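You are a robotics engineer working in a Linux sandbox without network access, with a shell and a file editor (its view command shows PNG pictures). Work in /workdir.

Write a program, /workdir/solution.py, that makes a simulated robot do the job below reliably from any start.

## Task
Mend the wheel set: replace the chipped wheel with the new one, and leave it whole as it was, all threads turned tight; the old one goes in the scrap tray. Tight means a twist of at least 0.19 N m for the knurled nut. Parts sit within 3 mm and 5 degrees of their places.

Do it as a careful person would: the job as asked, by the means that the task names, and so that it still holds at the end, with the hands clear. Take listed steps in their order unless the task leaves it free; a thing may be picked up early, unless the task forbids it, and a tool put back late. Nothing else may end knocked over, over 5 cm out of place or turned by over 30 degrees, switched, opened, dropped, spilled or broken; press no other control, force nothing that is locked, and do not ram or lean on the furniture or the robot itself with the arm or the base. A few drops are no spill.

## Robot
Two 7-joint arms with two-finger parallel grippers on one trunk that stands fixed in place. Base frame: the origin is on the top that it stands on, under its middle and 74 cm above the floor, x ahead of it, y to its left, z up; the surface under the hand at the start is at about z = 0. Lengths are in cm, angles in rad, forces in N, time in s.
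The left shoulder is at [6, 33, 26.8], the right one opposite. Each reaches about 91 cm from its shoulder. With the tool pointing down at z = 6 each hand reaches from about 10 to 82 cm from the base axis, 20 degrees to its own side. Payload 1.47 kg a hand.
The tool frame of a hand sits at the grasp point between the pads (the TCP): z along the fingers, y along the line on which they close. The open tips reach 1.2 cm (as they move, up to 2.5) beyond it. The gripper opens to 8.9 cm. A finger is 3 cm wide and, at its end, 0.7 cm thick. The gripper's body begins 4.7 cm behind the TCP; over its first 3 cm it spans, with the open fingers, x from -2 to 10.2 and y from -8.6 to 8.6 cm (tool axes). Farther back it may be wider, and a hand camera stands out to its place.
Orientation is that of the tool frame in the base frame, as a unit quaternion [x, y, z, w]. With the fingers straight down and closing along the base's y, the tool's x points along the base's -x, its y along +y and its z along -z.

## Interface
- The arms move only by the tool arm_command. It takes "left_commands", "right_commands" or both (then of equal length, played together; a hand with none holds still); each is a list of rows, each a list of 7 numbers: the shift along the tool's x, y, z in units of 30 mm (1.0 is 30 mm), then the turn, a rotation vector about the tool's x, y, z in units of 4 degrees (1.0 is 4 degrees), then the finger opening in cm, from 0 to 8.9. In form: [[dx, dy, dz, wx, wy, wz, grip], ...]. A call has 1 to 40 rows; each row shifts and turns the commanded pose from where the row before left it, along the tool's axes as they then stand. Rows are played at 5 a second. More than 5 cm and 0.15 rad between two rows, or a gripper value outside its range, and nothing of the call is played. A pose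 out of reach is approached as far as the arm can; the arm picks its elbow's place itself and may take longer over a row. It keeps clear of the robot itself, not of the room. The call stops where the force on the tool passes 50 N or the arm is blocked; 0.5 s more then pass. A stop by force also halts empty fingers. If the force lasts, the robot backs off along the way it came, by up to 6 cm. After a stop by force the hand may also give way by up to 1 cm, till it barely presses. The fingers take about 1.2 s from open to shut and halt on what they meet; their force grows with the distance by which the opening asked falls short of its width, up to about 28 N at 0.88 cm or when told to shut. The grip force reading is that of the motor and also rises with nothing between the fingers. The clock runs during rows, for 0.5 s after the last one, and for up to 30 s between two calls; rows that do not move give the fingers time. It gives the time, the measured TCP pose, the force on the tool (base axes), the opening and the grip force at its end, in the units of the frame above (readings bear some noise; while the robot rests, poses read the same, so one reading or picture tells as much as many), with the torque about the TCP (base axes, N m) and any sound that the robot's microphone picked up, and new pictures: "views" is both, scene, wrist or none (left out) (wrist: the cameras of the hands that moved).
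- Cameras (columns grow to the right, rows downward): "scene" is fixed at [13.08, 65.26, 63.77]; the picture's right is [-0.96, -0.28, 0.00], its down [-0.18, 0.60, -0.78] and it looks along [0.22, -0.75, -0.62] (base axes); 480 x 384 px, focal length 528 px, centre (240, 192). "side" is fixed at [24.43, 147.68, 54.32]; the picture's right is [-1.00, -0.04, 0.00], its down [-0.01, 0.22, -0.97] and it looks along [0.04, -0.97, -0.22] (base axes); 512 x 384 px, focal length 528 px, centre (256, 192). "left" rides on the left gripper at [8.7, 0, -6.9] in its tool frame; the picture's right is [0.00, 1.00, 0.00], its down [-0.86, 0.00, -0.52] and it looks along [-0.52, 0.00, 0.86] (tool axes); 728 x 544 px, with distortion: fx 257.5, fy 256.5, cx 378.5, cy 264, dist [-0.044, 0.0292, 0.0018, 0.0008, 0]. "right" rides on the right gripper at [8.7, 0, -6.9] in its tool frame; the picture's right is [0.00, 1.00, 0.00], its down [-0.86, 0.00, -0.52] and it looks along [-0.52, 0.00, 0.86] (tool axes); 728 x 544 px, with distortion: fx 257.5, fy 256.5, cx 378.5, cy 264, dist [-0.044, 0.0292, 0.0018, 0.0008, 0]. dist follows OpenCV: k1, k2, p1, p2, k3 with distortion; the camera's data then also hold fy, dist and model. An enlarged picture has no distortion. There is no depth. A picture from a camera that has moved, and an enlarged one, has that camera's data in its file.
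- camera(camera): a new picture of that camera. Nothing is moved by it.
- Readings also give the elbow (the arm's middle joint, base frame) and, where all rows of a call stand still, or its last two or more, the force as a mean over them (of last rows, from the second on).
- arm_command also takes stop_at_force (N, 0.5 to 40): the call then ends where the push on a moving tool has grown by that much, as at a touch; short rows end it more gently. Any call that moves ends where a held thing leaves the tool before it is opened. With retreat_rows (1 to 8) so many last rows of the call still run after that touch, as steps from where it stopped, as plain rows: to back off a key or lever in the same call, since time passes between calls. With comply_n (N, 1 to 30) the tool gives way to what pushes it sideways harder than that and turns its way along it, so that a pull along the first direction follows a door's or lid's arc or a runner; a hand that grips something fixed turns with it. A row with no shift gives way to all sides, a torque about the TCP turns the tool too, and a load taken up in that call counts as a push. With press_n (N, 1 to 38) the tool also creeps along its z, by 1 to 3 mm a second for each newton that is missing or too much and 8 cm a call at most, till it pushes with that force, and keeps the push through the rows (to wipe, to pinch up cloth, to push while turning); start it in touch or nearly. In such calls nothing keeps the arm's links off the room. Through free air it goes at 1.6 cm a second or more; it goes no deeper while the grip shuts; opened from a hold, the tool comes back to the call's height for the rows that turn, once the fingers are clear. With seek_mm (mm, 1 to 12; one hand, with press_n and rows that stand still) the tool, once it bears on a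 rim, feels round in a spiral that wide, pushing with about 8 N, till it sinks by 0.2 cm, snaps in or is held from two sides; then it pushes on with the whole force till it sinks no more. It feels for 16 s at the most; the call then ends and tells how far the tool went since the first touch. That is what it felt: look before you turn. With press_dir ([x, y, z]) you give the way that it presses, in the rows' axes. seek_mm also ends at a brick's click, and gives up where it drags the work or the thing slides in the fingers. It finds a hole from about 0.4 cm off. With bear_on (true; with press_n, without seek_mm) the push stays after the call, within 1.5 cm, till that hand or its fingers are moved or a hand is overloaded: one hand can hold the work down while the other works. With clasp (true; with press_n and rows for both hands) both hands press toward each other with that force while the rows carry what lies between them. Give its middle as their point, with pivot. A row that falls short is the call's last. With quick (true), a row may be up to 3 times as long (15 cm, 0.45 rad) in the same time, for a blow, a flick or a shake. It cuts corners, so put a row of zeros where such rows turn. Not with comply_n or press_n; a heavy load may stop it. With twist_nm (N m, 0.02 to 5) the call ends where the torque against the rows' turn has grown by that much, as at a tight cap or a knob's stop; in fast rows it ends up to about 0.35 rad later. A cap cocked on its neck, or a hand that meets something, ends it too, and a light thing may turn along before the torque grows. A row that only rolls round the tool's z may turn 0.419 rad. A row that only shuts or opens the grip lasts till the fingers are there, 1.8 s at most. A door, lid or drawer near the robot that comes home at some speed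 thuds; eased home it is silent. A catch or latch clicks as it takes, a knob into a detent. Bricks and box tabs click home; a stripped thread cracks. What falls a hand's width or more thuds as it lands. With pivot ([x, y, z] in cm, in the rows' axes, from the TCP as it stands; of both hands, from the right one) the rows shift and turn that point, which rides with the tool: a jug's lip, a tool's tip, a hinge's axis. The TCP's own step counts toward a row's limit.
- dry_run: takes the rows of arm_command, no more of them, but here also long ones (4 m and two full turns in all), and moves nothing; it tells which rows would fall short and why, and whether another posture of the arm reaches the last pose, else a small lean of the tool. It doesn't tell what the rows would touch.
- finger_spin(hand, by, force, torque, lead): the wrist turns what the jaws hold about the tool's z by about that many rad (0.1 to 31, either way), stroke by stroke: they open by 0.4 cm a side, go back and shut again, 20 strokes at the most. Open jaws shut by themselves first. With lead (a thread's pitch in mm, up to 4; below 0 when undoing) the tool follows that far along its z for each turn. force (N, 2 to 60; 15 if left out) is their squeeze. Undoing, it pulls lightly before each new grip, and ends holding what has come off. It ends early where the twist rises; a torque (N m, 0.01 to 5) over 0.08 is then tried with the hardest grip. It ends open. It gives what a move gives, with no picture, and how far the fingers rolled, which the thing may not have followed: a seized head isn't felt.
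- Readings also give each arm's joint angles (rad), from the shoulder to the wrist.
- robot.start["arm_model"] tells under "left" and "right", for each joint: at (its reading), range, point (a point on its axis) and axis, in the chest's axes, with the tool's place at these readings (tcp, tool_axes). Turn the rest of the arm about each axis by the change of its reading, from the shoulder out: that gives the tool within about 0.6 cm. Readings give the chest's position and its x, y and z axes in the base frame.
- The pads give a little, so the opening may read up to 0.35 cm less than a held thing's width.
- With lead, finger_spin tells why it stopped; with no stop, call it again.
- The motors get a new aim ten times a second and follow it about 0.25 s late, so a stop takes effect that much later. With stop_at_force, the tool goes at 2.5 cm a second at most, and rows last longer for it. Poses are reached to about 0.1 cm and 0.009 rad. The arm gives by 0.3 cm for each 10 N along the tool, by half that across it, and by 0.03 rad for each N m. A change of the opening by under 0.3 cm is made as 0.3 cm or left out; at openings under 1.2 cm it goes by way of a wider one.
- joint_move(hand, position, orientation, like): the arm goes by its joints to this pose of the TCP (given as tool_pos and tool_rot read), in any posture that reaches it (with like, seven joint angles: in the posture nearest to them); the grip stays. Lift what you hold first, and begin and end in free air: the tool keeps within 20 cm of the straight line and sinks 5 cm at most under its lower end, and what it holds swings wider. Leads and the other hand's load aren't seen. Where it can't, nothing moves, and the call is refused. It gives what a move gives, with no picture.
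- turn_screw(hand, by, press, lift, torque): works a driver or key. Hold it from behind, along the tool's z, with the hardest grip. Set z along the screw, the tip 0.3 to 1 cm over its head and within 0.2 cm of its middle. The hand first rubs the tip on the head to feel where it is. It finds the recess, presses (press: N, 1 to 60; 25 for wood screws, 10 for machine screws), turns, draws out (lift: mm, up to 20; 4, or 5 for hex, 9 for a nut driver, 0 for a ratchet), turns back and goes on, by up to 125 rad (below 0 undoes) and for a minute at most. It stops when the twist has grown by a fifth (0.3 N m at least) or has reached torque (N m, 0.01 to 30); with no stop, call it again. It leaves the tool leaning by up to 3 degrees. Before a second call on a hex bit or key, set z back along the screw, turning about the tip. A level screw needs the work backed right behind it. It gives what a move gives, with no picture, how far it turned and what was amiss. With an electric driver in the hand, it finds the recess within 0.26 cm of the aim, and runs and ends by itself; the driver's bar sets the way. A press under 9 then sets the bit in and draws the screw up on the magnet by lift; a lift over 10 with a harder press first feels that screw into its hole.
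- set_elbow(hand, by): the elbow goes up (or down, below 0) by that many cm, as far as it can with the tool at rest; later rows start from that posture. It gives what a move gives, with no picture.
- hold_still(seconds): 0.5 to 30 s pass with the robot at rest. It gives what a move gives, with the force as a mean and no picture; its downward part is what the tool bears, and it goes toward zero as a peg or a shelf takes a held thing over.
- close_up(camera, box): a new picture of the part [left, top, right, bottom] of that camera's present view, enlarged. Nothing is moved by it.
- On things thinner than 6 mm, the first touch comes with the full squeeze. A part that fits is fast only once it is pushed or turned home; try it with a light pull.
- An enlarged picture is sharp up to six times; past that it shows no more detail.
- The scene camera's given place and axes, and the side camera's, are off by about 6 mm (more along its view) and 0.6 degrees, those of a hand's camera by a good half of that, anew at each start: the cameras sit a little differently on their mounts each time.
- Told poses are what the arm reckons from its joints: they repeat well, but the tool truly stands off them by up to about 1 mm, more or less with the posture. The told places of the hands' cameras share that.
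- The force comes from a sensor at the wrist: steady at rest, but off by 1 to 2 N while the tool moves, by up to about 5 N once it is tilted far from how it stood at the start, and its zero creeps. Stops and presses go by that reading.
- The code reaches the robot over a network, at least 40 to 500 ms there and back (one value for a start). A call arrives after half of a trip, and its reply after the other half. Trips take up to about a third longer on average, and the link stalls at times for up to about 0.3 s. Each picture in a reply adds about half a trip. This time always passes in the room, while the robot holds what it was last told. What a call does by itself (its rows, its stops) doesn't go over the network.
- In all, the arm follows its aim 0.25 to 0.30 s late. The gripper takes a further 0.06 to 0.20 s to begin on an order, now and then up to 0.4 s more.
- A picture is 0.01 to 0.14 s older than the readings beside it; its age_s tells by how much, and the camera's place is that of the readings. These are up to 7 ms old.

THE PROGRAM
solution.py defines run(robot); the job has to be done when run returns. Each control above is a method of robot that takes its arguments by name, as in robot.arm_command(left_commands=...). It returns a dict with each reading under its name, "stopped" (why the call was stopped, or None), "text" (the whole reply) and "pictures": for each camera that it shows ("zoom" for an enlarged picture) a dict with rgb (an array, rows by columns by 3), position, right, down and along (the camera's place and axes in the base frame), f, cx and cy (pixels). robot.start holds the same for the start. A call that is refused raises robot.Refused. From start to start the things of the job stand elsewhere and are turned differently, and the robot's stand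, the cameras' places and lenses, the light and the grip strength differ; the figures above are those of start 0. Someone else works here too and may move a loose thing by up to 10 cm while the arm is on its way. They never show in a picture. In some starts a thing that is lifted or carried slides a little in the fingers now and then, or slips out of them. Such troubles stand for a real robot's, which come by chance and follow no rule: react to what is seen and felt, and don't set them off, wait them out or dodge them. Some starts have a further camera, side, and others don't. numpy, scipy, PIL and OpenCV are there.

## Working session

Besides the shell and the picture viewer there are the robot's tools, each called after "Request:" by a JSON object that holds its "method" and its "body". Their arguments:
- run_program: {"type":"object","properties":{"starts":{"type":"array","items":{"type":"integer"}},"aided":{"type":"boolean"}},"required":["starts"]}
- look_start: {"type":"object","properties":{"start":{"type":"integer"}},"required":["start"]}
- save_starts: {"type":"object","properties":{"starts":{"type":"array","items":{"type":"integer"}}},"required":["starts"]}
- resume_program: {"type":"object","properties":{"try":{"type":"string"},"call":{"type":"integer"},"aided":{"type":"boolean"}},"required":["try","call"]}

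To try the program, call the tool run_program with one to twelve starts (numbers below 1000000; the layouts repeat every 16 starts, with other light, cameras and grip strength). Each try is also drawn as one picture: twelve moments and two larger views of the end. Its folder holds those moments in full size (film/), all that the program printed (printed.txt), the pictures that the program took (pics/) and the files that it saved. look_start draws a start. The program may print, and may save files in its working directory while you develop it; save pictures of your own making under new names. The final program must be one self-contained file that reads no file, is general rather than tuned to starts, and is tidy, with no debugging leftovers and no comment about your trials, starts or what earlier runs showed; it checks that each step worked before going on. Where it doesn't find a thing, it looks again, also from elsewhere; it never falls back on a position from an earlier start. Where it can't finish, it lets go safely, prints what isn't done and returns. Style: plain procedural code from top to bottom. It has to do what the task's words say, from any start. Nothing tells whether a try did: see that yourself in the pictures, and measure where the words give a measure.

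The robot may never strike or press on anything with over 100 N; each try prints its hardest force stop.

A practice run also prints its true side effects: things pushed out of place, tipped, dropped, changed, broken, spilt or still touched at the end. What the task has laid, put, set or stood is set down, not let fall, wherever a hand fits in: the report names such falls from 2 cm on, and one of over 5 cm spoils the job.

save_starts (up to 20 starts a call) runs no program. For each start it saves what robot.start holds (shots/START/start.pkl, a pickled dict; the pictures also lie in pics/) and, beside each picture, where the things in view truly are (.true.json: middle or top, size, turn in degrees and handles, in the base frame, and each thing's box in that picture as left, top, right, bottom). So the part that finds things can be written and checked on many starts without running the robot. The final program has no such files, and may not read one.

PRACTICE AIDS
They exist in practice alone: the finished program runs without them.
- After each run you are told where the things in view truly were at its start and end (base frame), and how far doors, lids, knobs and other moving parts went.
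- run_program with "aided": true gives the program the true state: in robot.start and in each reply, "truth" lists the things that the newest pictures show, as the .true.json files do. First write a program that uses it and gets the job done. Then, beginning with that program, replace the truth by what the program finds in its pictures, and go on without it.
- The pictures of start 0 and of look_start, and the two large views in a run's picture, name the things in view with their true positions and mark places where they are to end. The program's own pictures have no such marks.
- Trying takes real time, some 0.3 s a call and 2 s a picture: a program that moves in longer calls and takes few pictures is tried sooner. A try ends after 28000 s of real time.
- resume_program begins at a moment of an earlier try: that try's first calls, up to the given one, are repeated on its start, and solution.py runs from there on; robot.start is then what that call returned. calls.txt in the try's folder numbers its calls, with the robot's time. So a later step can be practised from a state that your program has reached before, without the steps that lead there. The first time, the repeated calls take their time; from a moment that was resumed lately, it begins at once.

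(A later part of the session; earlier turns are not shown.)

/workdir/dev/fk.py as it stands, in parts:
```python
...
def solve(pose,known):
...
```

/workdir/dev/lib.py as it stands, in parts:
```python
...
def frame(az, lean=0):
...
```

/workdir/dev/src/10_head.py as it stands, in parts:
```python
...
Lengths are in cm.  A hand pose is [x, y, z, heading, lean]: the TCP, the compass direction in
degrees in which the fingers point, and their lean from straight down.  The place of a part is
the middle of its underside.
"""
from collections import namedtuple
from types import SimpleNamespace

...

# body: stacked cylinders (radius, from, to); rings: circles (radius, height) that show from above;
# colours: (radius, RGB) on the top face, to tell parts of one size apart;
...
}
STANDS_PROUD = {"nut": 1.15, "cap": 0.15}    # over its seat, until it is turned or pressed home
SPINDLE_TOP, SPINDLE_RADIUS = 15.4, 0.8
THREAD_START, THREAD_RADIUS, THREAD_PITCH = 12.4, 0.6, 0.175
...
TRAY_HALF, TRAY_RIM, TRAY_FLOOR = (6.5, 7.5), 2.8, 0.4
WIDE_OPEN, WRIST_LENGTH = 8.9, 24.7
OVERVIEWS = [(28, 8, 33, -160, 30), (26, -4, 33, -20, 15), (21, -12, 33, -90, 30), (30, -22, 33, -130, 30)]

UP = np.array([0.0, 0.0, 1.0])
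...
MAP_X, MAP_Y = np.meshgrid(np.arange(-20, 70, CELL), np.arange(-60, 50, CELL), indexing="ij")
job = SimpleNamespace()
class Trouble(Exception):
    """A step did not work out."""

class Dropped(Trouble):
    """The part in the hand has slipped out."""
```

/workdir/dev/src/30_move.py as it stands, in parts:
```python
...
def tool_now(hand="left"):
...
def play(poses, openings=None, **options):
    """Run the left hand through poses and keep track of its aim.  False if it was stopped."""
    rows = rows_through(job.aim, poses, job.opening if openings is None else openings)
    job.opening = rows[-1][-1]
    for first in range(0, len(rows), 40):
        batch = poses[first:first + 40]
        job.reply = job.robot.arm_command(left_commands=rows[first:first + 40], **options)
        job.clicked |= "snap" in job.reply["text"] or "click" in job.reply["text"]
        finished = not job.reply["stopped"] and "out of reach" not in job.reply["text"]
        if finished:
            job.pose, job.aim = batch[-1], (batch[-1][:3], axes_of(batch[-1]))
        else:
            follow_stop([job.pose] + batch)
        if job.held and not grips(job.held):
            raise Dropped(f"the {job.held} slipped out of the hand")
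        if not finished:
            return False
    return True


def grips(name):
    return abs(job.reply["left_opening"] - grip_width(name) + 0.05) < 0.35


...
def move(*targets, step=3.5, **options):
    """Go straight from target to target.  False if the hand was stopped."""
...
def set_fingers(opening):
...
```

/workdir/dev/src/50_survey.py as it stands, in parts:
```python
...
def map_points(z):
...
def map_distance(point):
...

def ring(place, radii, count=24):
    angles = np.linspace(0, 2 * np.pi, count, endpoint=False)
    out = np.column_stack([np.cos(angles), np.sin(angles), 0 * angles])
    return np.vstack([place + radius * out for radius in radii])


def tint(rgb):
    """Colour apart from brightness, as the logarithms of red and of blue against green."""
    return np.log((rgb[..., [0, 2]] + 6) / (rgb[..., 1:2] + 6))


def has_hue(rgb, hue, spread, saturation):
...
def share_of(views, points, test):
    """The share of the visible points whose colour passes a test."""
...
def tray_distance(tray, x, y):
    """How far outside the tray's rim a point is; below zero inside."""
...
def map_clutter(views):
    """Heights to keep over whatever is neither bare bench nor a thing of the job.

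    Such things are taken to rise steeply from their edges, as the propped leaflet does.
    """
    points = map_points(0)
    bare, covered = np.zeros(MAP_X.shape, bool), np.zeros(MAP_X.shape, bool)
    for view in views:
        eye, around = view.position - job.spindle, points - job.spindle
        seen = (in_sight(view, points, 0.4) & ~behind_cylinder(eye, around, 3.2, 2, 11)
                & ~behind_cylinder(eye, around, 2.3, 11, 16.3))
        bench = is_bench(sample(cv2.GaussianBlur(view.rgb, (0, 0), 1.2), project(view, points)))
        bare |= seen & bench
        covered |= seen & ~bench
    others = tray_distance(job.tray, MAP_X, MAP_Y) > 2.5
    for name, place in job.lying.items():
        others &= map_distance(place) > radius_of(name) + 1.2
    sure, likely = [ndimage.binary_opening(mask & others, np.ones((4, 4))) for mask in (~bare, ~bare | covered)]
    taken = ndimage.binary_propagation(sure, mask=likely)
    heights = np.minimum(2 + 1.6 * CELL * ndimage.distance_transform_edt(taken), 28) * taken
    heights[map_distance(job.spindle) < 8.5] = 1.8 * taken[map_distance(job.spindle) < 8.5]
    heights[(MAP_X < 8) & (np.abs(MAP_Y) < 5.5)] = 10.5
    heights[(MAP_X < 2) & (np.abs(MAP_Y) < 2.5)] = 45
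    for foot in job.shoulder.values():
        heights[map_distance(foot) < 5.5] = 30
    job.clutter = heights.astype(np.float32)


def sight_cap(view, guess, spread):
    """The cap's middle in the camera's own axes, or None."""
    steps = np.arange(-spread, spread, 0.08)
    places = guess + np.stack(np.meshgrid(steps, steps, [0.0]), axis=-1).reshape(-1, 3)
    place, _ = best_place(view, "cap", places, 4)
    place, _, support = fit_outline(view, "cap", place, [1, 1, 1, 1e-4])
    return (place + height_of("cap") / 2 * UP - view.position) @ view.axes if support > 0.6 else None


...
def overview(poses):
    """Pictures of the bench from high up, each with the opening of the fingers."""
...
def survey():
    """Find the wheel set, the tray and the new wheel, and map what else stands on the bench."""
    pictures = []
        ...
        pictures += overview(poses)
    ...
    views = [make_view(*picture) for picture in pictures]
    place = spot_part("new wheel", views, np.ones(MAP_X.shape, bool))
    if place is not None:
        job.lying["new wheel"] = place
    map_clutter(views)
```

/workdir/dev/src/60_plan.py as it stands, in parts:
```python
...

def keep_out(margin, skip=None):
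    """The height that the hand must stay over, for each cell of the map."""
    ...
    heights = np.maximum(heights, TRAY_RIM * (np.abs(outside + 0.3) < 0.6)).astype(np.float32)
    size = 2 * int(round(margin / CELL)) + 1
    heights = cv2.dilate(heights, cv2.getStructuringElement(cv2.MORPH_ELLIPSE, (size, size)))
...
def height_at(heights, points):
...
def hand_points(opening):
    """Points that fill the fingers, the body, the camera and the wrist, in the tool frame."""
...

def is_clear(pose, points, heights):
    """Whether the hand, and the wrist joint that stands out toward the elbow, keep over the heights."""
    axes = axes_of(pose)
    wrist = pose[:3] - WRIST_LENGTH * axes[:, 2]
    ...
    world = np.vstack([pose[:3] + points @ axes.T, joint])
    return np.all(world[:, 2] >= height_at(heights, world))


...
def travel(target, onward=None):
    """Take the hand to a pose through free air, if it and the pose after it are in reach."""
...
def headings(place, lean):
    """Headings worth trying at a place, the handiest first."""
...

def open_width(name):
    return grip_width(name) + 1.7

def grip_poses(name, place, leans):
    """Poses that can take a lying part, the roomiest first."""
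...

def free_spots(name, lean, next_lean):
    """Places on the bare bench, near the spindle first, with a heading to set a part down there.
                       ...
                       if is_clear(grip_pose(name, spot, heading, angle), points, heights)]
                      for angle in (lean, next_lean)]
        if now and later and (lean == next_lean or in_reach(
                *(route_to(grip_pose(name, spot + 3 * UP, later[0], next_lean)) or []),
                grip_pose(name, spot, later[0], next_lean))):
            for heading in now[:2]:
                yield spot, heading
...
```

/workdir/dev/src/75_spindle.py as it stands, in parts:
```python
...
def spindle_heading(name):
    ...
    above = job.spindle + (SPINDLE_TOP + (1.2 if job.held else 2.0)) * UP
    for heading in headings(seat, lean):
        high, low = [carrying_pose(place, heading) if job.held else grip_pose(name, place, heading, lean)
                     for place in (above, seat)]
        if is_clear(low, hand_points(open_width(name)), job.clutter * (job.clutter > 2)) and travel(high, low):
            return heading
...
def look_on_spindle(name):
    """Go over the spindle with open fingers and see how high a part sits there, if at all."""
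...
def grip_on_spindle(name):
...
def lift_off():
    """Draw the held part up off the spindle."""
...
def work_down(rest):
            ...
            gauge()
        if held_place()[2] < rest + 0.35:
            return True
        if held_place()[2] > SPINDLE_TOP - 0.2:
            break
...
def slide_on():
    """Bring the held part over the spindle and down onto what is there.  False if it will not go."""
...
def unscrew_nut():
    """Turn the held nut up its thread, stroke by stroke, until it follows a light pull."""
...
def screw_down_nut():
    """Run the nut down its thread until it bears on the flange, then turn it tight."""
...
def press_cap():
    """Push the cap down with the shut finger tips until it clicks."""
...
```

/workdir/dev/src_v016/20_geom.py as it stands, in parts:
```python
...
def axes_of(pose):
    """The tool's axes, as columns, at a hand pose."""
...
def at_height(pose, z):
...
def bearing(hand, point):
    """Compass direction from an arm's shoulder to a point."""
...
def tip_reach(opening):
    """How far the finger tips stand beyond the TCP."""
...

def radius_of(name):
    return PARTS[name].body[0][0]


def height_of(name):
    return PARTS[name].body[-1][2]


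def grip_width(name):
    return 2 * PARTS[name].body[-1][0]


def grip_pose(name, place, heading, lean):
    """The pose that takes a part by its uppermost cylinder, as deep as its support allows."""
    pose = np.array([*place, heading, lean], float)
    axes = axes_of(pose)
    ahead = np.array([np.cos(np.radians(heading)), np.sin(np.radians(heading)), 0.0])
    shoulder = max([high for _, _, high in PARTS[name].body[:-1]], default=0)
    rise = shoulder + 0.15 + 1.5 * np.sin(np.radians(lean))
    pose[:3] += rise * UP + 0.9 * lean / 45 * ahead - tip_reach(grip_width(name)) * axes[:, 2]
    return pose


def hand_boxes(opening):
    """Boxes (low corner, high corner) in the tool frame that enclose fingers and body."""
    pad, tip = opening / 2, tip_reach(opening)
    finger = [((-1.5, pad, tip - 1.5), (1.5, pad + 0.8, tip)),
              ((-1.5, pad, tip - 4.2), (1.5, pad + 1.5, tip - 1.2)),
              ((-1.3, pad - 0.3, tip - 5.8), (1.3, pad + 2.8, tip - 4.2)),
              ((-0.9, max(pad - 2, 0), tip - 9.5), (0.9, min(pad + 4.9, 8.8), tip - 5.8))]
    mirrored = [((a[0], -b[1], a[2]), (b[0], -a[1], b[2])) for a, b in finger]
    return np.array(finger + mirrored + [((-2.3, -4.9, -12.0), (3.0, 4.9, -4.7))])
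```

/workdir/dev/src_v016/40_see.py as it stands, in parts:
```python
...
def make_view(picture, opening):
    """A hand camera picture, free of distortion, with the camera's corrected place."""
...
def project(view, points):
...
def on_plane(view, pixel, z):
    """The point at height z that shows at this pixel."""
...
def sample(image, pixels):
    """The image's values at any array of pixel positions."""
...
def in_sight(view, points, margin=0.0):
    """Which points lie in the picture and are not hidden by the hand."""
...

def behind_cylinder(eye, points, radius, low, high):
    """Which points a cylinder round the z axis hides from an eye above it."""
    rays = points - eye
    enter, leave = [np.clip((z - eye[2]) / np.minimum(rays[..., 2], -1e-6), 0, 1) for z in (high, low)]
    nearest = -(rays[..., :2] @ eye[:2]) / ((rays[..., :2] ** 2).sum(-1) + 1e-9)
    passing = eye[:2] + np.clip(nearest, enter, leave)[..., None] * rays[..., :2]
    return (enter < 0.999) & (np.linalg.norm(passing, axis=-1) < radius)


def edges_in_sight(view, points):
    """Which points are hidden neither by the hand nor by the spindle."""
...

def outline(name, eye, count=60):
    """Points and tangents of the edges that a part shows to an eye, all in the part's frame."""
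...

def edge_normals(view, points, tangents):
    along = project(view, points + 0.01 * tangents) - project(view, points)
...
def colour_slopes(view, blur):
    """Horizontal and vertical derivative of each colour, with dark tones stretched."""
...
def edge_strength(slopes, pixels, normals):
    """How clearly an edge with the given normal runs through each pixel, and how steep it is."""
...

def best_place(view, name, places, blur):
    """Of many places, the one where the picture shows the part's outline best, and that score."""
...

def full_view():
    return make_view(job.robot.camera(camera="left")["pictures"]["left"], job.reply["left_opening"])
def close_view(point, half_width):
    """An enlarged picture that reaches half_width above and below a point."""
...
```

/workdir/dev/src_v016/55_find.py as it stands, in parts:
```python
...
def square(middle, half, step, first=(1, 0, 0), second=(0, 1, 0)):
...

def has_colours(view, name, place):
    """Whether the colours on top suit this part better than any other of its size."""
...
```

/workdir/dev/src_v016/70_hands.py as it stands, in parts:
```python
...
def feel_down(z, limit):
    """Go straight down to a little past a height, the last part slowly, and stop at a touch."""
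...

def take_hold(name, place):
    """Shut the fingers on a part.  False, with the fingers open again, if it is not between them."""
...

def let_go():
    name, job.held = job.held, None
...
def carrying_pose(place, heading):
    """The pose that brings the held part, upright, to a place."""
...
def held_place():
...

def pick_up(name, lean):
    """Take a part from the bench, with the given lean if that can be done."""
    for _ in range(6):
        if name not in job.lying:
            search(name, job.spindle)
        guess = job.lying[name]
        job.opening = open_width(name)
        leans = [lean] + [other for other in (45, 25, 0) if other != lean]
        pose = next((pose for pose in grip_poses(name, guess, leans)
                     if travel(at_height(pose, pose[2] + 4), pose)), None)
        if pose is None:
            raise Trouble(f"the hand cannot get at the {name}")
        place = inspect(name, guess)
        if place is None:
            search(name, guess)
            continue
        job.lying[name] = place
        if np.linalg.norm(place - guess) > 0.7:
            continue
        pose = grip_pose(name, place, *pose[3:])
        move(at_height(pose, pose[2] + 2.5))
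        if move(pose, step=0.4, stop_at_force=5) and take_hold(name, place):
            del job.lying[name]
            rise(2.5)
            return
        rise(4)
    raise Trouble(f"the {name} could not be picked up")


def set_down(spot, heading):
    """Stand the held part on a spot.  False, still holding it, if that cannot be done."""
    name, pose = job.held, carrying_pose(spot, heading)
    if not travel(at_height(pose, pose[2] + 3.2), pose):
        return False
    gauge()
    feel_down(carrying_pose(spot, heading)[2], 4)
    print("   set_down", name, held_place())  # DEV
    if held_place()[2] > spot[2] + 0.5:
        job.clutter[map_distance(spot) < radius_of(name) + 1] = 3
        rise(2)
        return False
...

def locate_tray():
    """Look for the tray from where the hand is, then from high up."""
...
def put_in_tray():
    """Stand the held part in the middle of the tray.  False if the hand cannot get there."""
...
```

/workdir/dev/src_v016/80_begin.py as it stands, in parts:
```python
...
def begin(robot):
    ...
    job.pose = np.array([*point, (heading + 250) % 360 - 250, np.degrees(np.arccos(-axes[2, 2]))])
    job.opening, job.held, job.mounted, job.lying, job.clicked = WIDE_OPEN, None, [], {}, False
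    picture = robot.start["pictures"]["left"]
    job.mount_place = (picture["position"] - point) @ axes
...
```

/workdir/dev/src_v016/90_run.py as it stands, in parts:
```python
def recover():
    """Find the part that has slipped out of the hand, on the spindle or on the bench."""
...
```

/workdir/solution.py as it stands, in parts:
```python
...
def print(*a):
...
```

```bash
cd /workdir/dev; cp -r src src_v018; cp ../runs/018_start49/solution.py good_v018.py; cat > ed.py <<'E'
def sub(f, a, b):
    s = open('/workdir/dev/src/'+f).read()
    assert s.count(a) == 1, (f, a, s.count(a))
    open('/workdir/dev/src/'+f, 'w').write(s.replace(a, b))
def between(f, a, b, new):
    s = open('/workdir/dev/src/'+f).read()
    i = s.index(a); j = s.index(b, i + 1) if b else len(s)
    open('/workdir/dev/src/'+f, 'w').write(s[:i] + new + s[j:])
E
python3 - <<'E'
from ed import *
between('10_head.py', 'degrees in which the fingers point', '"""', '''degrees in which the fingers point, and their lean from straight down.  The place of a part is
the point half its height below its middle, which is the middle of its underside when it is upright.
''')
between('10_head.py', '# body: stacked', 'STANDS_PROUD', '''# body: stacked cylinders (radius, from, to); rings: edges that show as circles (radius, height);
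# colours: (radius, RGB) on a face, to tell parts of one size apart;
# seat: height of the underside on the spindle; lean: how the hand takes it there.
Part = namedtuple("Part", "body rings colours seat lean")
CAP = [(0.95, 0.0, 1.48)], [(0.95, 1.48), (0.95, 0.0), (0.6, 0.0)]
NUT = [(1.1, 0.0, 0.48), (1.8, 0.48, 1.6)], [(1.75, 1.6), (0.74, 1.6), (1.78, 0.48), (1.05, 0.0), (0.74, 0.0)]
FLANGE = [(2.0, 0.0, 0.6), (1.4, 0.6, 1.6)], [(1.36, 1.6), (0.9, 1.6), (1.4, 0.6), (1.96, 0.6), (1.96, 0.0), (0.9, 0.0)]
WHEEL = [(2.8, 0.0, 1.6)], list(product((2.77, 1.81, 0.94), (0.0, 1.6)))
LONG, SHORT = [([(1.6, 0.0, height)], list(product((1.56, 0.9), (0.0, height)))) for height in (2.0, 1.2)]
PARTS = {
    "cap": Part(*CAP, [], 14.3, 0),
    "nut": Part(*NUT, [], 12.5, 0),
    "flange": Part(*FLANGE, [], 10.8, 45),
    "green wheel": Part(*WHEEL, [(2.3, (80, 130, 105)), (1.4, (180, 145, 40))], 9.2, 45),
    "long spacer": Part(*LONG, [(1.3, (170, 170, 175))], 7.2, 45),
    "white wheel": Part(*WHEEL, [(2.3, (175, 170, 160)), (1.4, (50, 75, 135))], 5.6, 45),
    "short spacer": Part(*SHORT, [(1.3, (190, 145, 50))], 4.4, 45),
    "chipped wheel": Part(*WHEEL, [(2.3, (135, 80, 90)), (1.4, (90, 82, 70))], 2.8, 45),
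    "new wheel": Part(*WHEEL, [(2.3, (190, 100, 125)), (1.4, (190, 175, 160))], 2.8, 45),
}
ONE_WAY_UP = ("cap", "nut", "flange")
''')
sub('10_head.py', 'from types', 'from itertools import product\nfrom types')
sub('10_head.py', '"nut": 1.15', '"nut": 1.05')
sub('10_head.py', 'SPINDLE_TOP, SPINDLE_RADIUS = 15.4, 0.8', 'SPINDLE_TOP, SPINDLE_RADIUS, PLATE_TOP = 15.4, 0.8, 1.2')
sub('10_head.py', 'WIDE_OPEN, WRIST_LENGTH = 8.9, 24.7', 'WIDE_OPEN, WRIST_LENGTH = 8.9, 24.7\nLEAST_LEAN, MOST_LEAN = -20, 65    # with which the hand keeps off the bench')
sub('10_head.py', '''class Dropped(Trouble):
    """The part in the hand has slipped out."""


''', '')

between('20_geom.py', 'def radius_of', 'def hand_boxes', '''def radius_of(name):
    return max(PARTS[name].body)[0]


def height_of(name):
    return PARTS[name].body[-1][2]


def grip_width(name):
    return 2 * PARTS[name].body[-1][0]


def open_width(name):
    return 2 * radius_of(name) + 1.7


def to_middle(name):
    return height_of(name) / 2 * UP


def tilt_of(axis):
    return np.degrees(np.arccos(np.clip(axis[2], -1, 1)))


def rest_height(name, axis):
    """The height of a part's place when it lies on the bench with its axis in this direction."""
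    half = height_of(name) / 2
    return max(radius * np.hypot(*axis[:2]) - (z - half) * axis[2]
               for radius, *ends in PARTS[name].body for z in ends) - half


def ring(place, radii, count=24):
    angles = np.linspace(0, 2 * np.pi, count, endpoint=False)
    out = np.column_stack([np.cos(angles), np.sin(angles), 0 * angles])
    return np.vstack([place + radius * out for radius in radii])


def grip_pose(name, place, heading, lean):
    """The pose that takes an upright part by its uppermost cylinder, as deep as its support allows."""
    pose = np.array([*place, heading, lean], float)
    ahead = np.array([np.cos(np.radians(heading)), np.sin(np.radians(heading)), 0.0])
    shoulder = max([high for radius, _, high in PARTS[name].body if 2 * radius > grip_width(name)], default=0)
    rise = shoulder + 0.15 + 1.5 * abs(np.sin(np.radians(lean)))
    pose[:3] += rise * UP + 0.9 * lean / 45 * ahead - tip_reach(grip_width(name)) * axes_of(pose)[:, 2]
    return pose


def askew_pose(name, place, axis, heading, lean):
    """The pose that takes a part that is not upright across its widest cylinder."""
    radius, low, high = max(PARTS[name].body)
    middle = place + to_middle(name) + (low + high - height_of(name)) / 2 * axis
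    room = middle[2] - (place[2] - rest_height(name, axis)) - 0.12
    aside = lean / 50
    depth = (room - (1.5 - abs(aside)) * abs(np.sin(np.radians(lean)))) / np.cos(np.radians(lean))
    pose = np.array([*middle, heading, lean], float)
    pose[:3] += axes_of(pose) @ [aside, 0, min(depth, 0.8) - tip_reach(2 * radius)]
    return pose


''')
between('50_survey.py', 'def ring(', 'def tint(', '')
between('60_plan.py', 'def open_width', 'def grip_poses', '')

between('40_see.py', 'def behind_cylinder', 'def edges_in_sight', '''def behind_cylinder(eye, points, radius, low, high):
    """Which points a cylinder round the z axis hides from an eye."""
    rays = points - eye + 1e-9
    enter, leave = np.sort([np.clip((z - eye[2]) / rays[..., 2], 0, 1) for z in (high, low)], axis=0)
    nearest = -(rays[..., :2] @ eye[:2]) / (rays[..., :2] ** 2).sum(-1)
    passing = eye[:2] + np.clip(nearest, enter, leave)[..., None] * rays[..., :2]
    return (leave - enter > 0.001) & (np.linalg.norm(passing, axis=-1) < radius)


''')
between('40_see.py', 'def outline', 'def edge_normals', '''def outline(name, eye, axis, count):
    """Points and tangents of the edges that a part shows to an eye, all taken from the part's middle."""
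    part = PARTS[name]
    turn = Rotation.from_euler("yz", [np.radians(tilt_of(axis)), np.arctan2(axis[1], axis[0])]).as_matrix()
    eye = eye @ turn + to_middle(name)
    points = [ring(height * UP, [radius], count) for radius, height in part.rings]
    tangents = [np.cross(UP, ring(0, [1], count))] * len(points)
    for radius, low, high in part.body:
        if np.hypot(*eye[:2]) > 3 * radius:
            spread = np.arccos(radius / np.hypot(*eye[:2]))
            for side in np.arctan2(eye[1], eye[0]) + np.array([-spread, spread]):
                levels = np.linspace(low, high, int(count * (high - low) / 9) + 3)[1:-1, None]
                points.append(radius * np.array([np.cos(side), np.sin(side), 0]) + levels * UP)
                tangents.append(np.tile(UP, (len(levels), 1)))
    points, tangents = np.vstack(points), np.vstack(tangents)
    shown = ~np.any([behind_cylinder(eye, points, radius - 0.06, *ends) for radius, *ends in part.body], axis=0)
    return (points[shown] - to_middle(name)) @ turn.T, tangents[shown] @ turn.T


''')
between('40_see.py', 'def best_place', 'def full_view', '''def best_place(view, name, places, blur, axis=UP):
    """Of many places, the one where the picture shows the part's outline best, and that score."""
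    middles = places + to_middle(name)
    middle = middles.mean(axis=0)
    points, tangents = outline(name, view.position - middle, axis, 36)
    shown = edges_in_sight(view, middle + points)
    if shown.sum() < 12:
        return places.mean(axis=0), 0.0
    normals = edge_normals(view, middle + points[shown], tangents[shown])
    pixels = project(view, middles[:, None] + points[shown])
    scores = edge_strength(colour_slopes(view, blur), pixels, normals)[0].mean(axis=1)
    return places[scores.argmax()], scores.max()


def fit_outline(view, name, place, slack, axis=UP):
    """Refine a part's place and axis on the edges nearest to its outline.

    slack gives the freedom in x, y, z and in the two tilts (rad), the one about the tool's y first.
    The support of a fit is the share of its outline that lies on edges; its evidence is the length
    of those edges, less that of the missing ones.
    """
    middle = place + to_middle(name)
    scale = view.matrix[0, 0] / np.linalg.norm(middle - view.position)
    slopes = colour_slopes(view, max(0.8, 0.018 * scale))
    points, tangents = outline(name, view.position - middle, axis, 60)
    shown = edges_in_sight(view, middle + points)
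    if shown.sum() < 20:
        return SimpleNamespace(place=place, axis=axis, support=0.0, evidence=0.0)
    points, slack = points[shown], np.maximum(slack, 1e-4)
    normals = edge_normals(view, middle + points, tangents[shown])
    across = np.cross(axis, view.tool_axes[:, 1] + 1e-6 * view.tool_axes[:, 0])
    hinges = np.array([np.cross(across, axis), across]) / np.linalg.norm(across)

    def pixels_at(change):
        return project(view, middle + change[:3] + Rotation.from_rotvec(change[3:] @ hinges).apply(points))

    change = np.zeros(5)
    for window in (0.16, 0.12, 0.08, 0.06, 0.05, 0.05):
        window = max(window * scale, 1.5)
        steps = np.linspace(-window, window, 41)
        pixels = pixels_at(change)
        clear, steep = edge_strength(slopes, pixels[:, None] + steps[:, None] * normals[:, None],
                                     normals[:, None])
        peaks = steep * (steep == ndimage.maximum_filter1d(steep, 7, axis=1))
        peaks[:, [0, -1]] = 0
        pick = (np.sqrt(peaks) * np.exp(-(steps / window) ** 2)).argmax(axis=1)
        weight = clear[np.arange(len(pick)), pick] * (pick > 0)
        rates = np.column_stack([((pixels_at(change + 0.01 * unit) - pixels) * normals).sum(-1) / 0.01
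                                 for unit in np.eye(5)])
        step = np.zeros(5)
        for _ in range(5):
            miss = (steps[pick] - rates @ step) / window
            trust = weight ** 2 / (1 + (3 * miss) ** 2) / window ** 2
            step = np.linalg.solve(rates.T * trust @ rates + np.diag(slack ** -2.0),
                                   rates.T * trust @ steps[pick] - change / slack ** 2)
        change += step
    hit = (weight > 0.3) & (np.abs(miss) < 0.6)
    found, missing = [len(np.unique(np.round(pixels[which] / (0.25 * scale)), axis=0)) / 4 for which in (hit, ~hit)]
    return SimpleNamespace(place=place + change[:3], axis=Rotation.from_rotvec(change[3:] @ hinges).apply(axis),
                           support=hit.mean(), evidence=found - missing)


''')
sub('50_survey.py', '''    place, _, support = fit_outline(view, "cap", place, [1, 1, 1, 1e-4])
    return (place + height_of("cap") / 2 * UP - view.position) @ view.axes if support > 0.6 else None
''', '''    fit = fit_outline(view, "cap", place, [1, 1, 1, 0, 0])
    return (fit.place + to_middle("cap") - view.position) @ view.axes if fit.support > 0.6 else None
''')
sub('50_survey.py', '''    place = spot_part("new wheel", views, np.ones(MAP_X.shape, bool))
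    if place is not None:
        job.lying["new wheel"] = place
''', '''    for _, place in spot_part("new wheel", views, [UP])[:1]:
        job.lying["new wheel"], job.axis["new wheel"] = place, UP
''')
sub('50_survey.py', '= 1.8 * taken', '= (PLATE_TOP + 0.2) * taken')
sub('80_begin.py', '''    job.opening, job.held, job.mounted, job.lying, job.clicked = WIDE_OPEN, None, [], {}, False
''', '''    job.opening, job.held, job.clicked = WIDE_OPEN, None, False
    job.mounted, job.lying, job.axis = [], {}, {}
''')
sub('30_move.py', '''        if job.held and not grips(job.held):
            raise Dropped(''', '''        if job.held and not grips(job.width):
            raise Trouble(''')
sub('30_move.py', '''def grips(name):
    return abs(job.reply["left_opening"] - grip_width(name) + 0.05) < 0.35''', '''def grips(width):
    return abs(job.reply["left_opening"] - width + 0.05) < 0.35''')

between('55_find.py', 'def has_colours', None, '''def has_colours(view, name, place, axis=UP):
    """Whether the colours on its face suit this part better than any other of its size."""
    def signature(colours):
        colours = np.array(colours, float)
        light = np.log(colours.mean(axis=1) + 6)
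        return np.concatenate([tint(colours).ravel(), light - light.mean()])

    if name == "cap":
        return share_of([view], ring(place + to_middle(name), [0.5]), lambda rgb: has_hue(rgb, 20, 16, 0.4)) > 0.5
    if not PARTS[name].colours or tilt_of(axis) > 15:
        return True
    top = place + height_of(name) * UP
    seen = signature([np.median(sample(view.rgb, project(view, ring(top, [radius]))), axis=0)
                      for radius, _ in PARTS[name].colours])
    kin = [other for other in PARTS if radius_of(other) == radius_of(name)]
    return name == min(kin, key=lambda other: np.linalg.norm(
        signature([rgb for _, rgb in PARTS[other].colours]) - seen))


def lies(name, tilts, spacing):
    """Directions in which a part's axis may point, at these tilts and about so many degrees apart."""
    return [axis for tilt in np.radians([tilt for tilt in tilts if tilt <= 90 or name in ONE_WAY_UP])
            for axis in ring(np.cos(tilt) * UP, [np.sin(tilt)], max(int(360 * np.sin(tilt) / spacing), 1))]


def spot_part(name, views, axes):
    """Places in wide pictures that look like a part, each with its score, the likeliest first."""
    region = (job.clutter < 8) & (map_distance(job.spindle) < 48)
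    for other, place in job.lying.items():
        region &= map_distance(place) > radius_of(other) + radius_of(name) - 0.8
    found = []
    for view in views:
        seen = region & in_sight(view, map_points(0.8))
        for i, j in product(range(0, seen.shape[0], 20), range(0, seen.shape[1], 20)):
            tile = np.s_[i:i + 20, j:j + 20]
            places = np.column_stack([MAP_X[tile][seen[tile]], MAP_Y[tile][seen[tile]], 0 * MAP_X[tile][seen[tile]]])
            for axis in axes if len(places) else []:
                place, score = best_place(view, name, places + rest_height(name, axis) * UP, 1.0, axis)
                if score < 0.25 and axis is axes[0] and score < 0.12:
                    break
                if score > 0.25:
                    place, score = best_place(view, name, square(place, 0.2, 0.05), 1.0, axis)
                if (score > 0.35 and has_colours(view, name, place, axis)
                        and in_sight(view, ring(place, [radius_of(name)])).mean() > 0.7):
                    around = share_of([view], ring(place, [radius_of(name) + 1.5]), is_bench)
                    found.append((score * min(0.7 + around, 1), place))
    found.sort(key=lambda hit: -hit[0])
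    return [hit for k, hit in enumerate(found)
            if all(np.linalg.norm(hit[1] - other) > 2 for _, other in found[:k])]


def floors_at(place):
    """The heights of what a part may lie on at a place."""
    if tray_distance(job.tray, *place[:2]) < 0:
        return [TRAY_FLOOR]
    return [0, PLATE_TOP] if np.linalg.norm((place - job.spindle)[:2]) < 7 else [0]


def first_guesses(view, name, guess, axes):
    """For each way to lie, the best place near a guess, the likeliest first."""
    guesses = []
    for axis, floor in product(axes, floors_at(guess)):
        half = to_middle(name)
        near = on_plane(view, project(view, guess + half), floor + rest_height(name, axis) + half[2]) - half
        guesses.append((*best_place(view, name, square(near, 1.5, 0.1), 4, axis), axis))
    return [(place, axis) for place, _, axis in sorted(guesses, key=lambda entry: -entry[1])]


def see_lie(view, name, guess):
    """The fit that explains an enlarged picture best: flat either way up, or else tilted in any way."""
    flat = max([fit_outline(view, name, place, [1, 1, 0.1 * (axis[2] < 0), 0, 0], axis)
                for place, axis in first_guesses(view, name, guess, lies(name, (0, 180), 25))],
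               key=lambda fit: fit.evidence)
    if flat.support > 0.8:
        return flat
    fits = [flat]
    for tilt in (20, 55, 90, 125, 160):
        for place, axis in first_guesses(view, name, guess, lies(name, [tilt], 22))[:4]:
            fit = fit_outline(view, name, place, [1, 1, 0.3, 0.3, 0.3], axis)
            fit = fit_outline(view, name, fit.place, [1, 1, 0.3, 0.3, 0.3], fit.axis)
            fit.evidence -= 1.5
            if 8 < tilt_of(fit.axis) < 172:
                fits.append(fit)
    return max(fits, key=lambda fit: fit.evidence)


def inspect(name, guess):
    """See from close by how a part lies near a guess, and note it.  False if it is not there."""
    view = close_view(guess + to_middle(name), radius_of(name) + 2.2)
    fit = see_lie(view, name, guess)
    print("   inspect", name, fit.place, "axis", fit.axis, "ev %.1f" % fit.evidence, "support %.2f" % fit.support, has_colours(view, name, fit.place, fit.axis))  # DEV
    if fit.support < 0.55 or not has_colours(view, name, fit.place, fit.axis):
        return False
    job.lying[name] = fit.place
    job.axis[name] = -fit.axis if fit.axis[2] < 0 and name not in ONE_WAY_UP else fit.axis
    return True


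def look_closer(name, guess):
    """Bring the camera over a place and inspect it."""
    points, heights = hand_points(job.opening), keep_out(1.0)
    poses = [np.array([*guess[:2], z, heading, 0]) for z in (7.5, 12, 19) for heading in headings(guess, 0)]
    return any(is_clear(pose, points, heights) and travel(pose) for pose in poses) and inspect(name, guess)


def search(name):
    """Look for a part that is not where it was: first from here, then from high up."""
    job.lying.pop(name, None)
    job.opening, found, tried = WIDE_OPEN, [], []
    for number in range(len(OVERVIEWS) + 1):
        views = [make_view(*picture) for picture in overview([OVERVIEWS[number - 1]])] if number else [full_view()]
        found = sorted(found + spot_part(name, views, lies(name, (0, 180, 90), 40)), key=lambda hit: -hit[0])
        print("   spotted", [(round(score, 2), place) for score, place in found[:4]])  # DEV
        for score, place in found[:10] if number == len(OVERVIEWS) else [hit for hit in found if hit[0] > 0.5][:2]:
            if all(np.linalg.norm(place - other) > 1.5 for other in tried):
                tried.append(place)
                if look_closer(name, place):
                    return
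    raise Trouble(f"the {name} was not found")


def height_on_spindle(name):
    """How high a part sits on the spindle under the hand, or None if it is not there."""
    seat, rest = PARTS[name].seat, PARTS[name].seat + STANDS_PROUD.get(name, 0)
    for low, high, least in ((seat - 0.3, rest + 0.5, 0.5), (rest + 0.5, SPINDLE_TOP + 0.1, 0.7)):
        view = close_view(job.spindle + (high + height_of(name)) * UP, radius_of(name) + 1.5)
        place, _ = best_place(view, name, job.spindle + np.arange(low, high, 0.05)[:, None] * UP, 4)
        fit = fit_outline(view, name, place, [0.1, 0.1, 0.1, 0, 0])
        print("   onspindle", name, fit.place, "off", fit.place - job.spindle - seat * UP, "support %.2f" % fit.support, has_colours(view, name, fit.place))  # DEV
        if fit.support > least and has_colours(view, name, fit.place):
            return fit.place[2]
    return None


def gauge():
    """Measure how the held part sits in the fingers.  False if it has slid too far to be fitted."""
    if job.askew:
        return False
    name, axes = job.held, tool_now()[1]
    view = close_view(held_place() + to_middle(name), radius_of(name) + 1.2)
    guess = view.tool + view.tool_axes @ job.offset
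    place, _ = best_place(view, name, square(guess, 1.4, 0.06, axes[:, 0], axes[:, 2]), 4)
    fit = fit_outline(view, name, place, [0.3, 0.3, 0.3, 0.05, 0])
    print("   gauge", name, "shift", (fit.place - guess) @ axes, "world", fit.place - guess, "pitch %.1f support %.2f" % (tilt_of(fit.axis), fit.support))  # DEV
    if fit.support > 0.45:
        job.offset = (fit.place - view.tool) @ view.tool_axes
    usual = -grip_pose(name, np.zeros(3), 0, job.level)[:3] @ axes_of([0, 0, 0, 0, job.level])
    return fit.support > 0.45 and tilt_of(fit.axis) < 6 and np.linalg.norm(job.offset - usual) < 0.7


''')

between('60_plan.py', 'def keep_out', '    size = 2', '''def keep_out(margin, skip=None, floor=0.0):
    """The height that the hand must stay over, for each cell of the map; what is under floor is left out."""
    heights = job.clutter.copy()
    outside = tray_distance(job.tray, MAP_X, MAP_Y)
    discs = [(job.spindle, SPINDLE_RADIUS, SPINDLE_TOP), (job.spindle, 2.3, PARTS["new wheel"].seat)]
    discs += [(job.spindle, radius_of(name), PARTS[name].seat + height_of(name) + 0.2) for name in job.mounted]
    discs += [(place, radius_of(name), place[2] + height_of(name) + rest_height(name, job.axis[name]))
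              for name, place in job.lying.items() if name != skip]
    for middle, radius, top in discs:
        heights = np.maximum(heights, top * (map_distance(middle) < radius + 0.1))
    heights = np.maximum(heights, TRAY_RIM * (np.abs(outside + 0.3) < 0.6))
    heights = (heights * (heights > floor)).astype(np.float32)
''')
between('60_plan.py', 'def is_clear', '    axes = axes_of(pose)', '''def overlap(pose, points, heights):
    """How much the hand, and the wrist joint that stands out toward the elbow, reach under the heights."""
''')
sub('60_plan.py', '''    return np.all(world[:, 2] >= height_at(heights, world))
''', '''    return np.maximum(height_at(heights, world) - world[:, 2], 0).sum()


def is_clear(pose, points, heights):
    return overlap(pose, points, heights) == 0
''')
between('60_plan.py', 'def grip_poses', 'def free_spots', '''def taking_pose(name, heading, lean):
    place, axis = job.lying[name], job.axis[name]
    if tilt_of(axis) < 8:
        return grip_pose(name, place, heading, lean)
    return askew_pose(name, place, axis, heading, lean)


def ways_to_take(name, lean):
    """Groups of (heading, lean) with which a lying part may be taken, the most useful group first.

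    A tilted part has to be taken along its axis.  It can be turned upright the further, the
    more its top points the way of the heading and the less the hand leans.
    """
    place, axis = job.lying[name], job.axis[name]
    tilt = tilt_of(axis)
    if tilt < 8 or tilt > 172:
        leans = dict.fromkeys((lean, 45, 25, 0) if tilt < 8 else (LEAST_LEAN, 0, 25, 45))
        return [[(heading, angle) for heading in headings(place, angle)] for angle in leans]
    outward = bearing("left", place)
    toward, away = outward + (np.degrees(np.arctan2(axis[1], axis[0])) + [180, 0] - outward) % 360 - 180
    leans = (LEAST_LEAN, 0) if tilt > 100 else (0, LEAST_LEAN)
    return [[(toward, angle)] for angle in leans] + [[(away, angle), (toward, angle)] for angle in (0, 25, 45)]


def grip_poses(name, lean):
    """Poses that can take a lying part: those with room to spare, then those that may brush something low."""
    points = hand_points(open_width(name))
    floor = job.lying[name][2] - rest_height(name, job.axis[name]) + 0.6
    maps, tight = [keep_out(margin, name, floor) for margin in (1.25, 0.75, 0.25)], []
    for ways in ways_to_take(name, lean):
        poses = [taking_pose(name, *way) for way in ways]
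        for heights in maps:
            clear = [is_clear(pose, points, heights) for pose in poses]
            yield from [pose for pose, free in zip(poses, clear) if free]
            poses = [pose for pose, free in zip(poses, clear) if not free]
        tight += poses
    tall = keep_out(0.25, name, TRAY_RIM + 0.1)
    yield from sorted([pose for pose in tight if is_clear(pose, points, tall)],
                      key=lambda pose: overlap(pose, points, maps[-1]))


''')
sub('60_plan.py', '''                      for angle in (lean, next_lean)]
''', '''                      for angle in (lean, next_lean)]
        if job.askew:
            now = [heading for heading in now
                   if is_clear(grip_pose(name, spot, heading + 180 * (lean < 0), LEAST_LEAN), points, heights)]
''')

between('70_hands.py', 'def take_hold', 'def let_go', '''def take_hold(name, place, axis=UP):
    """Shut the fingers on a part.  False, with the fingers open again, if it is not between them."""
    job.askew = tilt_of(axis) >= 8
    job.width = 2 * radius_of(name) if job.askew else grip_width(name)
    set_fingers(0.0)
    if not grips(job.width):
        set_fingers(open_width(name))
        return False
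    tool, axes = tool_now()
    job.held, job.level, job.offset = name, job.pose[4], (place - tool) @ axes
    if job.askew:
        plan_turn((place + to_middle(name) - tool) @ axes, axis @ axes)
    return True


def plan_turn(middle, axis):
    """Arrange to set the held part down turned as far upright as the hand can lean.

    Its middle and axis are given in the tool frame.
    """
    upright = (np.degrees(np.arctan2(axis[0], -axis[2])) + 150) % 360 - 150
    job.level = float(np.clip(upright, LEAST_LEAN, MOST_LEAN))
    turned = axes_of([0, 0, 0, 0, job.level])
    foot = turned @ middle - to_middle(job.held) - rest_height(job.held, turned @ axis) * UP
    foot[2] = min(foot[2], (hand_points(job.width) @ turned[2]).min())
    job.offset = foot @ turned


''')
between('70_hands.py', 'def pick_up', 'def locate_tray', '''def pick_up(name, lean):
    """Take a lying part, with the given lean if that can be done."""
    refused = []
    for _ in range(8):
        if name not in job.lying:
            search(name)
        guess, axis = job.lying[name], job.axis[name]
        job.opening = open_width(name)
        pose = next((pose for pose in grip_poses(name, lean)
                     if all(np.abs(pose - other).max() > 4 for other in refused)
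                     and travel(at_height(pose, pose[2] + 4), pose)), None)
        if pose is None:
            raise Trouble(f"the hand cannot get at the {name}")
        if not inspect(name, guess):
            search(name)
        elif np.linalg.norm(job.lying[name] - guess) < 0.7 and job.axis[name] @ axis > 0.97:
            pose = taking_pose(name, *pose[3:])
            move(at_height(pose, pose[2] + 2.5))
            if not move(pose, step=0.4, stop_at_force=5):
                rise(0.2)
            if job.pose[2] > pose[2] + 0.6:
                refused.append(pose)
            elif take_hold(name, job.lying[name], job.axis[name]):
                del job.lying[name]
                return rise(2.5)
            rise(4)
    raise Trouble(f"the {name} could not be picked up")


def set_down(spot, heading):
    """Stand the held part on a spot.  False, still holding it, if that cannot be done."""
    name, pose = job.held, carrying_pose(spot, heading)
    if not travel(at_height(pose, pose[2] + 3.2), pose):
        return False
    sits_well = gauge()
    feel_down(carrying_pose(spot, heading)[2], 4)
    print("   set_down", name, held_place())  # DEV
    if held_place()[2] > spot[2] + (0.5 if sits_well else 1.1):
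        job.clutter[map_distance(spot) < radius_of(name) + 1] = 3
        rise(2)
        return False
    job.lying[name], job.axis[name] = np.array([*held_place()[:2], spot[2]]), UP
    let_go()
    rise(4)
    inspect(name, job.lying[name])
    return True


def put_aside(next_lean):
    """Stand the held part on a free spot of the bench."""
    name = job.held
    for tries, (spot, heading) in enumerate(free_spots(name, job.level, next_lean)):
        if set_down(spot, heading):
            return
        if tries > 80:
            break
    raise Trouble(f"there is no room to set the {name} down")


def fetch(name, lean):
    """End up holding a part upright with this lean, turning it over or moving it first if need be."""
    for _ in range(8):
        pick_up(name, lean)
        if job.level == lean and not job.askew:
            return
        put_aside(lean)
    raise Trouble(f"the {name} could not be taken the right way up")


''')

sub('75_spindle.py', '''    for heading in headings(seat, lean):
''', '''    heights = keep_out(0.25, floor=2) * (map_distance(job.spindle) > 3.5)
    for heading in headings(seat, lean):
''')
sub('75_spindle.py', 'job.clutter * (job.clutter > 2))', 'heights)')
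sub('75_spindle.py', '''        if held_place()[2] < rest + 0.35:
            return True
''', '''        if held_place()[2] < rest + 0.35:
            return held_place()[2] > rest - 0.6
''')

between('90_run.py', 'def recover', 'def run', '''def release():
    """Empty the hand: let go of a part that is on the spindle or has slipped out, else set it down."""
    if not job.held:
        return
    place = held_place()
    if grips(job.width) and (np.linalg.norm((place - job.spindle)[:2]) > 1 or place[2] > SPINDLE_TOP - 0.5):
        put_aside(PARTS[job.held].lean)
    else:
        let_go()


def recover(name):
    """After a step has gone wrong, find out where its part is now."""
    last, gripped = held_place() if job.held else job.lying.get(name, job.spindle), job.held and grips(job.width)
    release()
    job.mounted = [other for other in job.mounted if other != name]
    if gripped and name in job.lying:
        return
    job.robot.hold_still(seconds=1.5)
    if np.linalg.norm((last - job.spindle)[:2]) < 4 and look_on_spindle(name) is not None:
        job.mounted.append(name)
    else:
        move(at_height(job.pose, max(job.pose[2], 12)))
        search(name)


def is_in_the_way(name):
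    place = job.lying[name]
    return np.linalg.norm((place - job.spindle)[:2]) < 8 or tray_distance(job.tray, *place[:2]) < 0


def take_off(name):
    """Take a part off the spindle and stand it on the bench, or in the tray if it is the old wheel."""
    if name in job.mounted:
        grip_on_spindle(name)
        if name == "cap":
            rise(1.5, step=0.15)
        if name == "nut":
            unscrew_nut()
        lift_off()
        if name != "chipped wheel" or not put_in_tray():
            put_aside(0 if name == "chipped wheel" else PARTS[name].lean)
    elif name != "chipped wheel" and is_in_the_way(name):
        pick_up(name, PARTS[name].lean)
        put_aside(PARTS[name].lean)


def scrap(name):
    """See to it that the old wheel lies flat in the tray."""
    for _ in range(4):
        locate_tray()
        if tray_distance(job.tray, *job.lying[name][:2]) < 1 - radius_of(name) and tilt_of(job.axis[name]) < 8:
            return
        fetch(name, 0)
        if not put_in_tray():
            put_aside(0)
    raise Trouble(f"the {name} could not be put in the tray")


def sits_right(name):
    height = look_on_spindle(name)
    return height is not None and height < PARTS[name].seat + STANDS_PROUD.get(name, 0) + 0.6


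def put_on(name):
    """Put a part from the bench on the spindle, and see that it sits there."""
    if name in job.mounted and not sits_right(name):
        take_off(name)
    if name not in job.mounted:
        fetch(name, PARTS[name].lean)
        job.clicked = False
        if not slide_on():
            raise Trouble(f"the {name} does not go on the spindle")
        let_go()
        job.mounted.append(name)
        if not sits_right(name):
            raise Trouble(f"the {name} does not go down to its seat")
    if name == "nut":
        screw_down_nut()
    if name == "cap":
        press_cap()


def persist(step, name):
    """Do a step, and take it up again from wherever its part is when something goes wrong."""
    for attempt in range(6):
        try:
            if attempt:
                recover(name)
            return step(name)
        except Trouble as trouble:
            print("   trouble", trouble)  # DEV
            reason = str(trouble)
    raise Trouble(reason)


def stand_clear():
    """Set down whatever is still held and take the hand up, clear of the work."""
    release()
    move(at_height(job.pose, max(job.pose[2], 30)))


''')
E
sh build.sh; cat t10.py | head -30
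```

```text
import sys, time, re; sys.path.insert(0,'/workdir/dev')
from off import *
load_src(globals())
for run in sys.argv[1:]:
  load_state(globals(),run); print(run, job.spindle)
  for kind,name,f,line,o,l in zooms(run):
    v=make_view(pic(f),o)
    if kind=='gauge':
        off=(np.zeros(3)-grip_pose(name,np.zeros(3),0,PARTS[name].lean)[:3])@axes_of([0,0,0,0,PARTS[name].lean])
        g=v.tool+v.tool_axes@off
        place,_=best_place(v,name,square(g,1.0,0.06,v.tool_axes[:,0],v.tool_axes[:,2]),4)
        place,pitch,sup=fit_outline(v,name,place,[.3,.3,.3,.05])
        print('   gauge %-14s'%name,place-g,'%.1f %.2f'%(np.degrees(pitch),sup), place[:2]-job.spindle[:2] if 'lift' in l or 'pull' in l else '')
    else:
        g=np.array(re.search(r'\[([^]]*)\]',line).group(1).split(),float)
        place,_=best_place(v,name,square(g,1.0,0.08),3)
        p1,_,sup=fit_outline(v,name,place,[1,1,1e-4,1e-4])
        p2,_,sup2=fit_outline(v,name,p1,[1,1,1,1e-4])
        print('inspect %-14s'%name,p1,'%.2f'%sup,'free z',p2-p1,'%.2f'%sup2)
```

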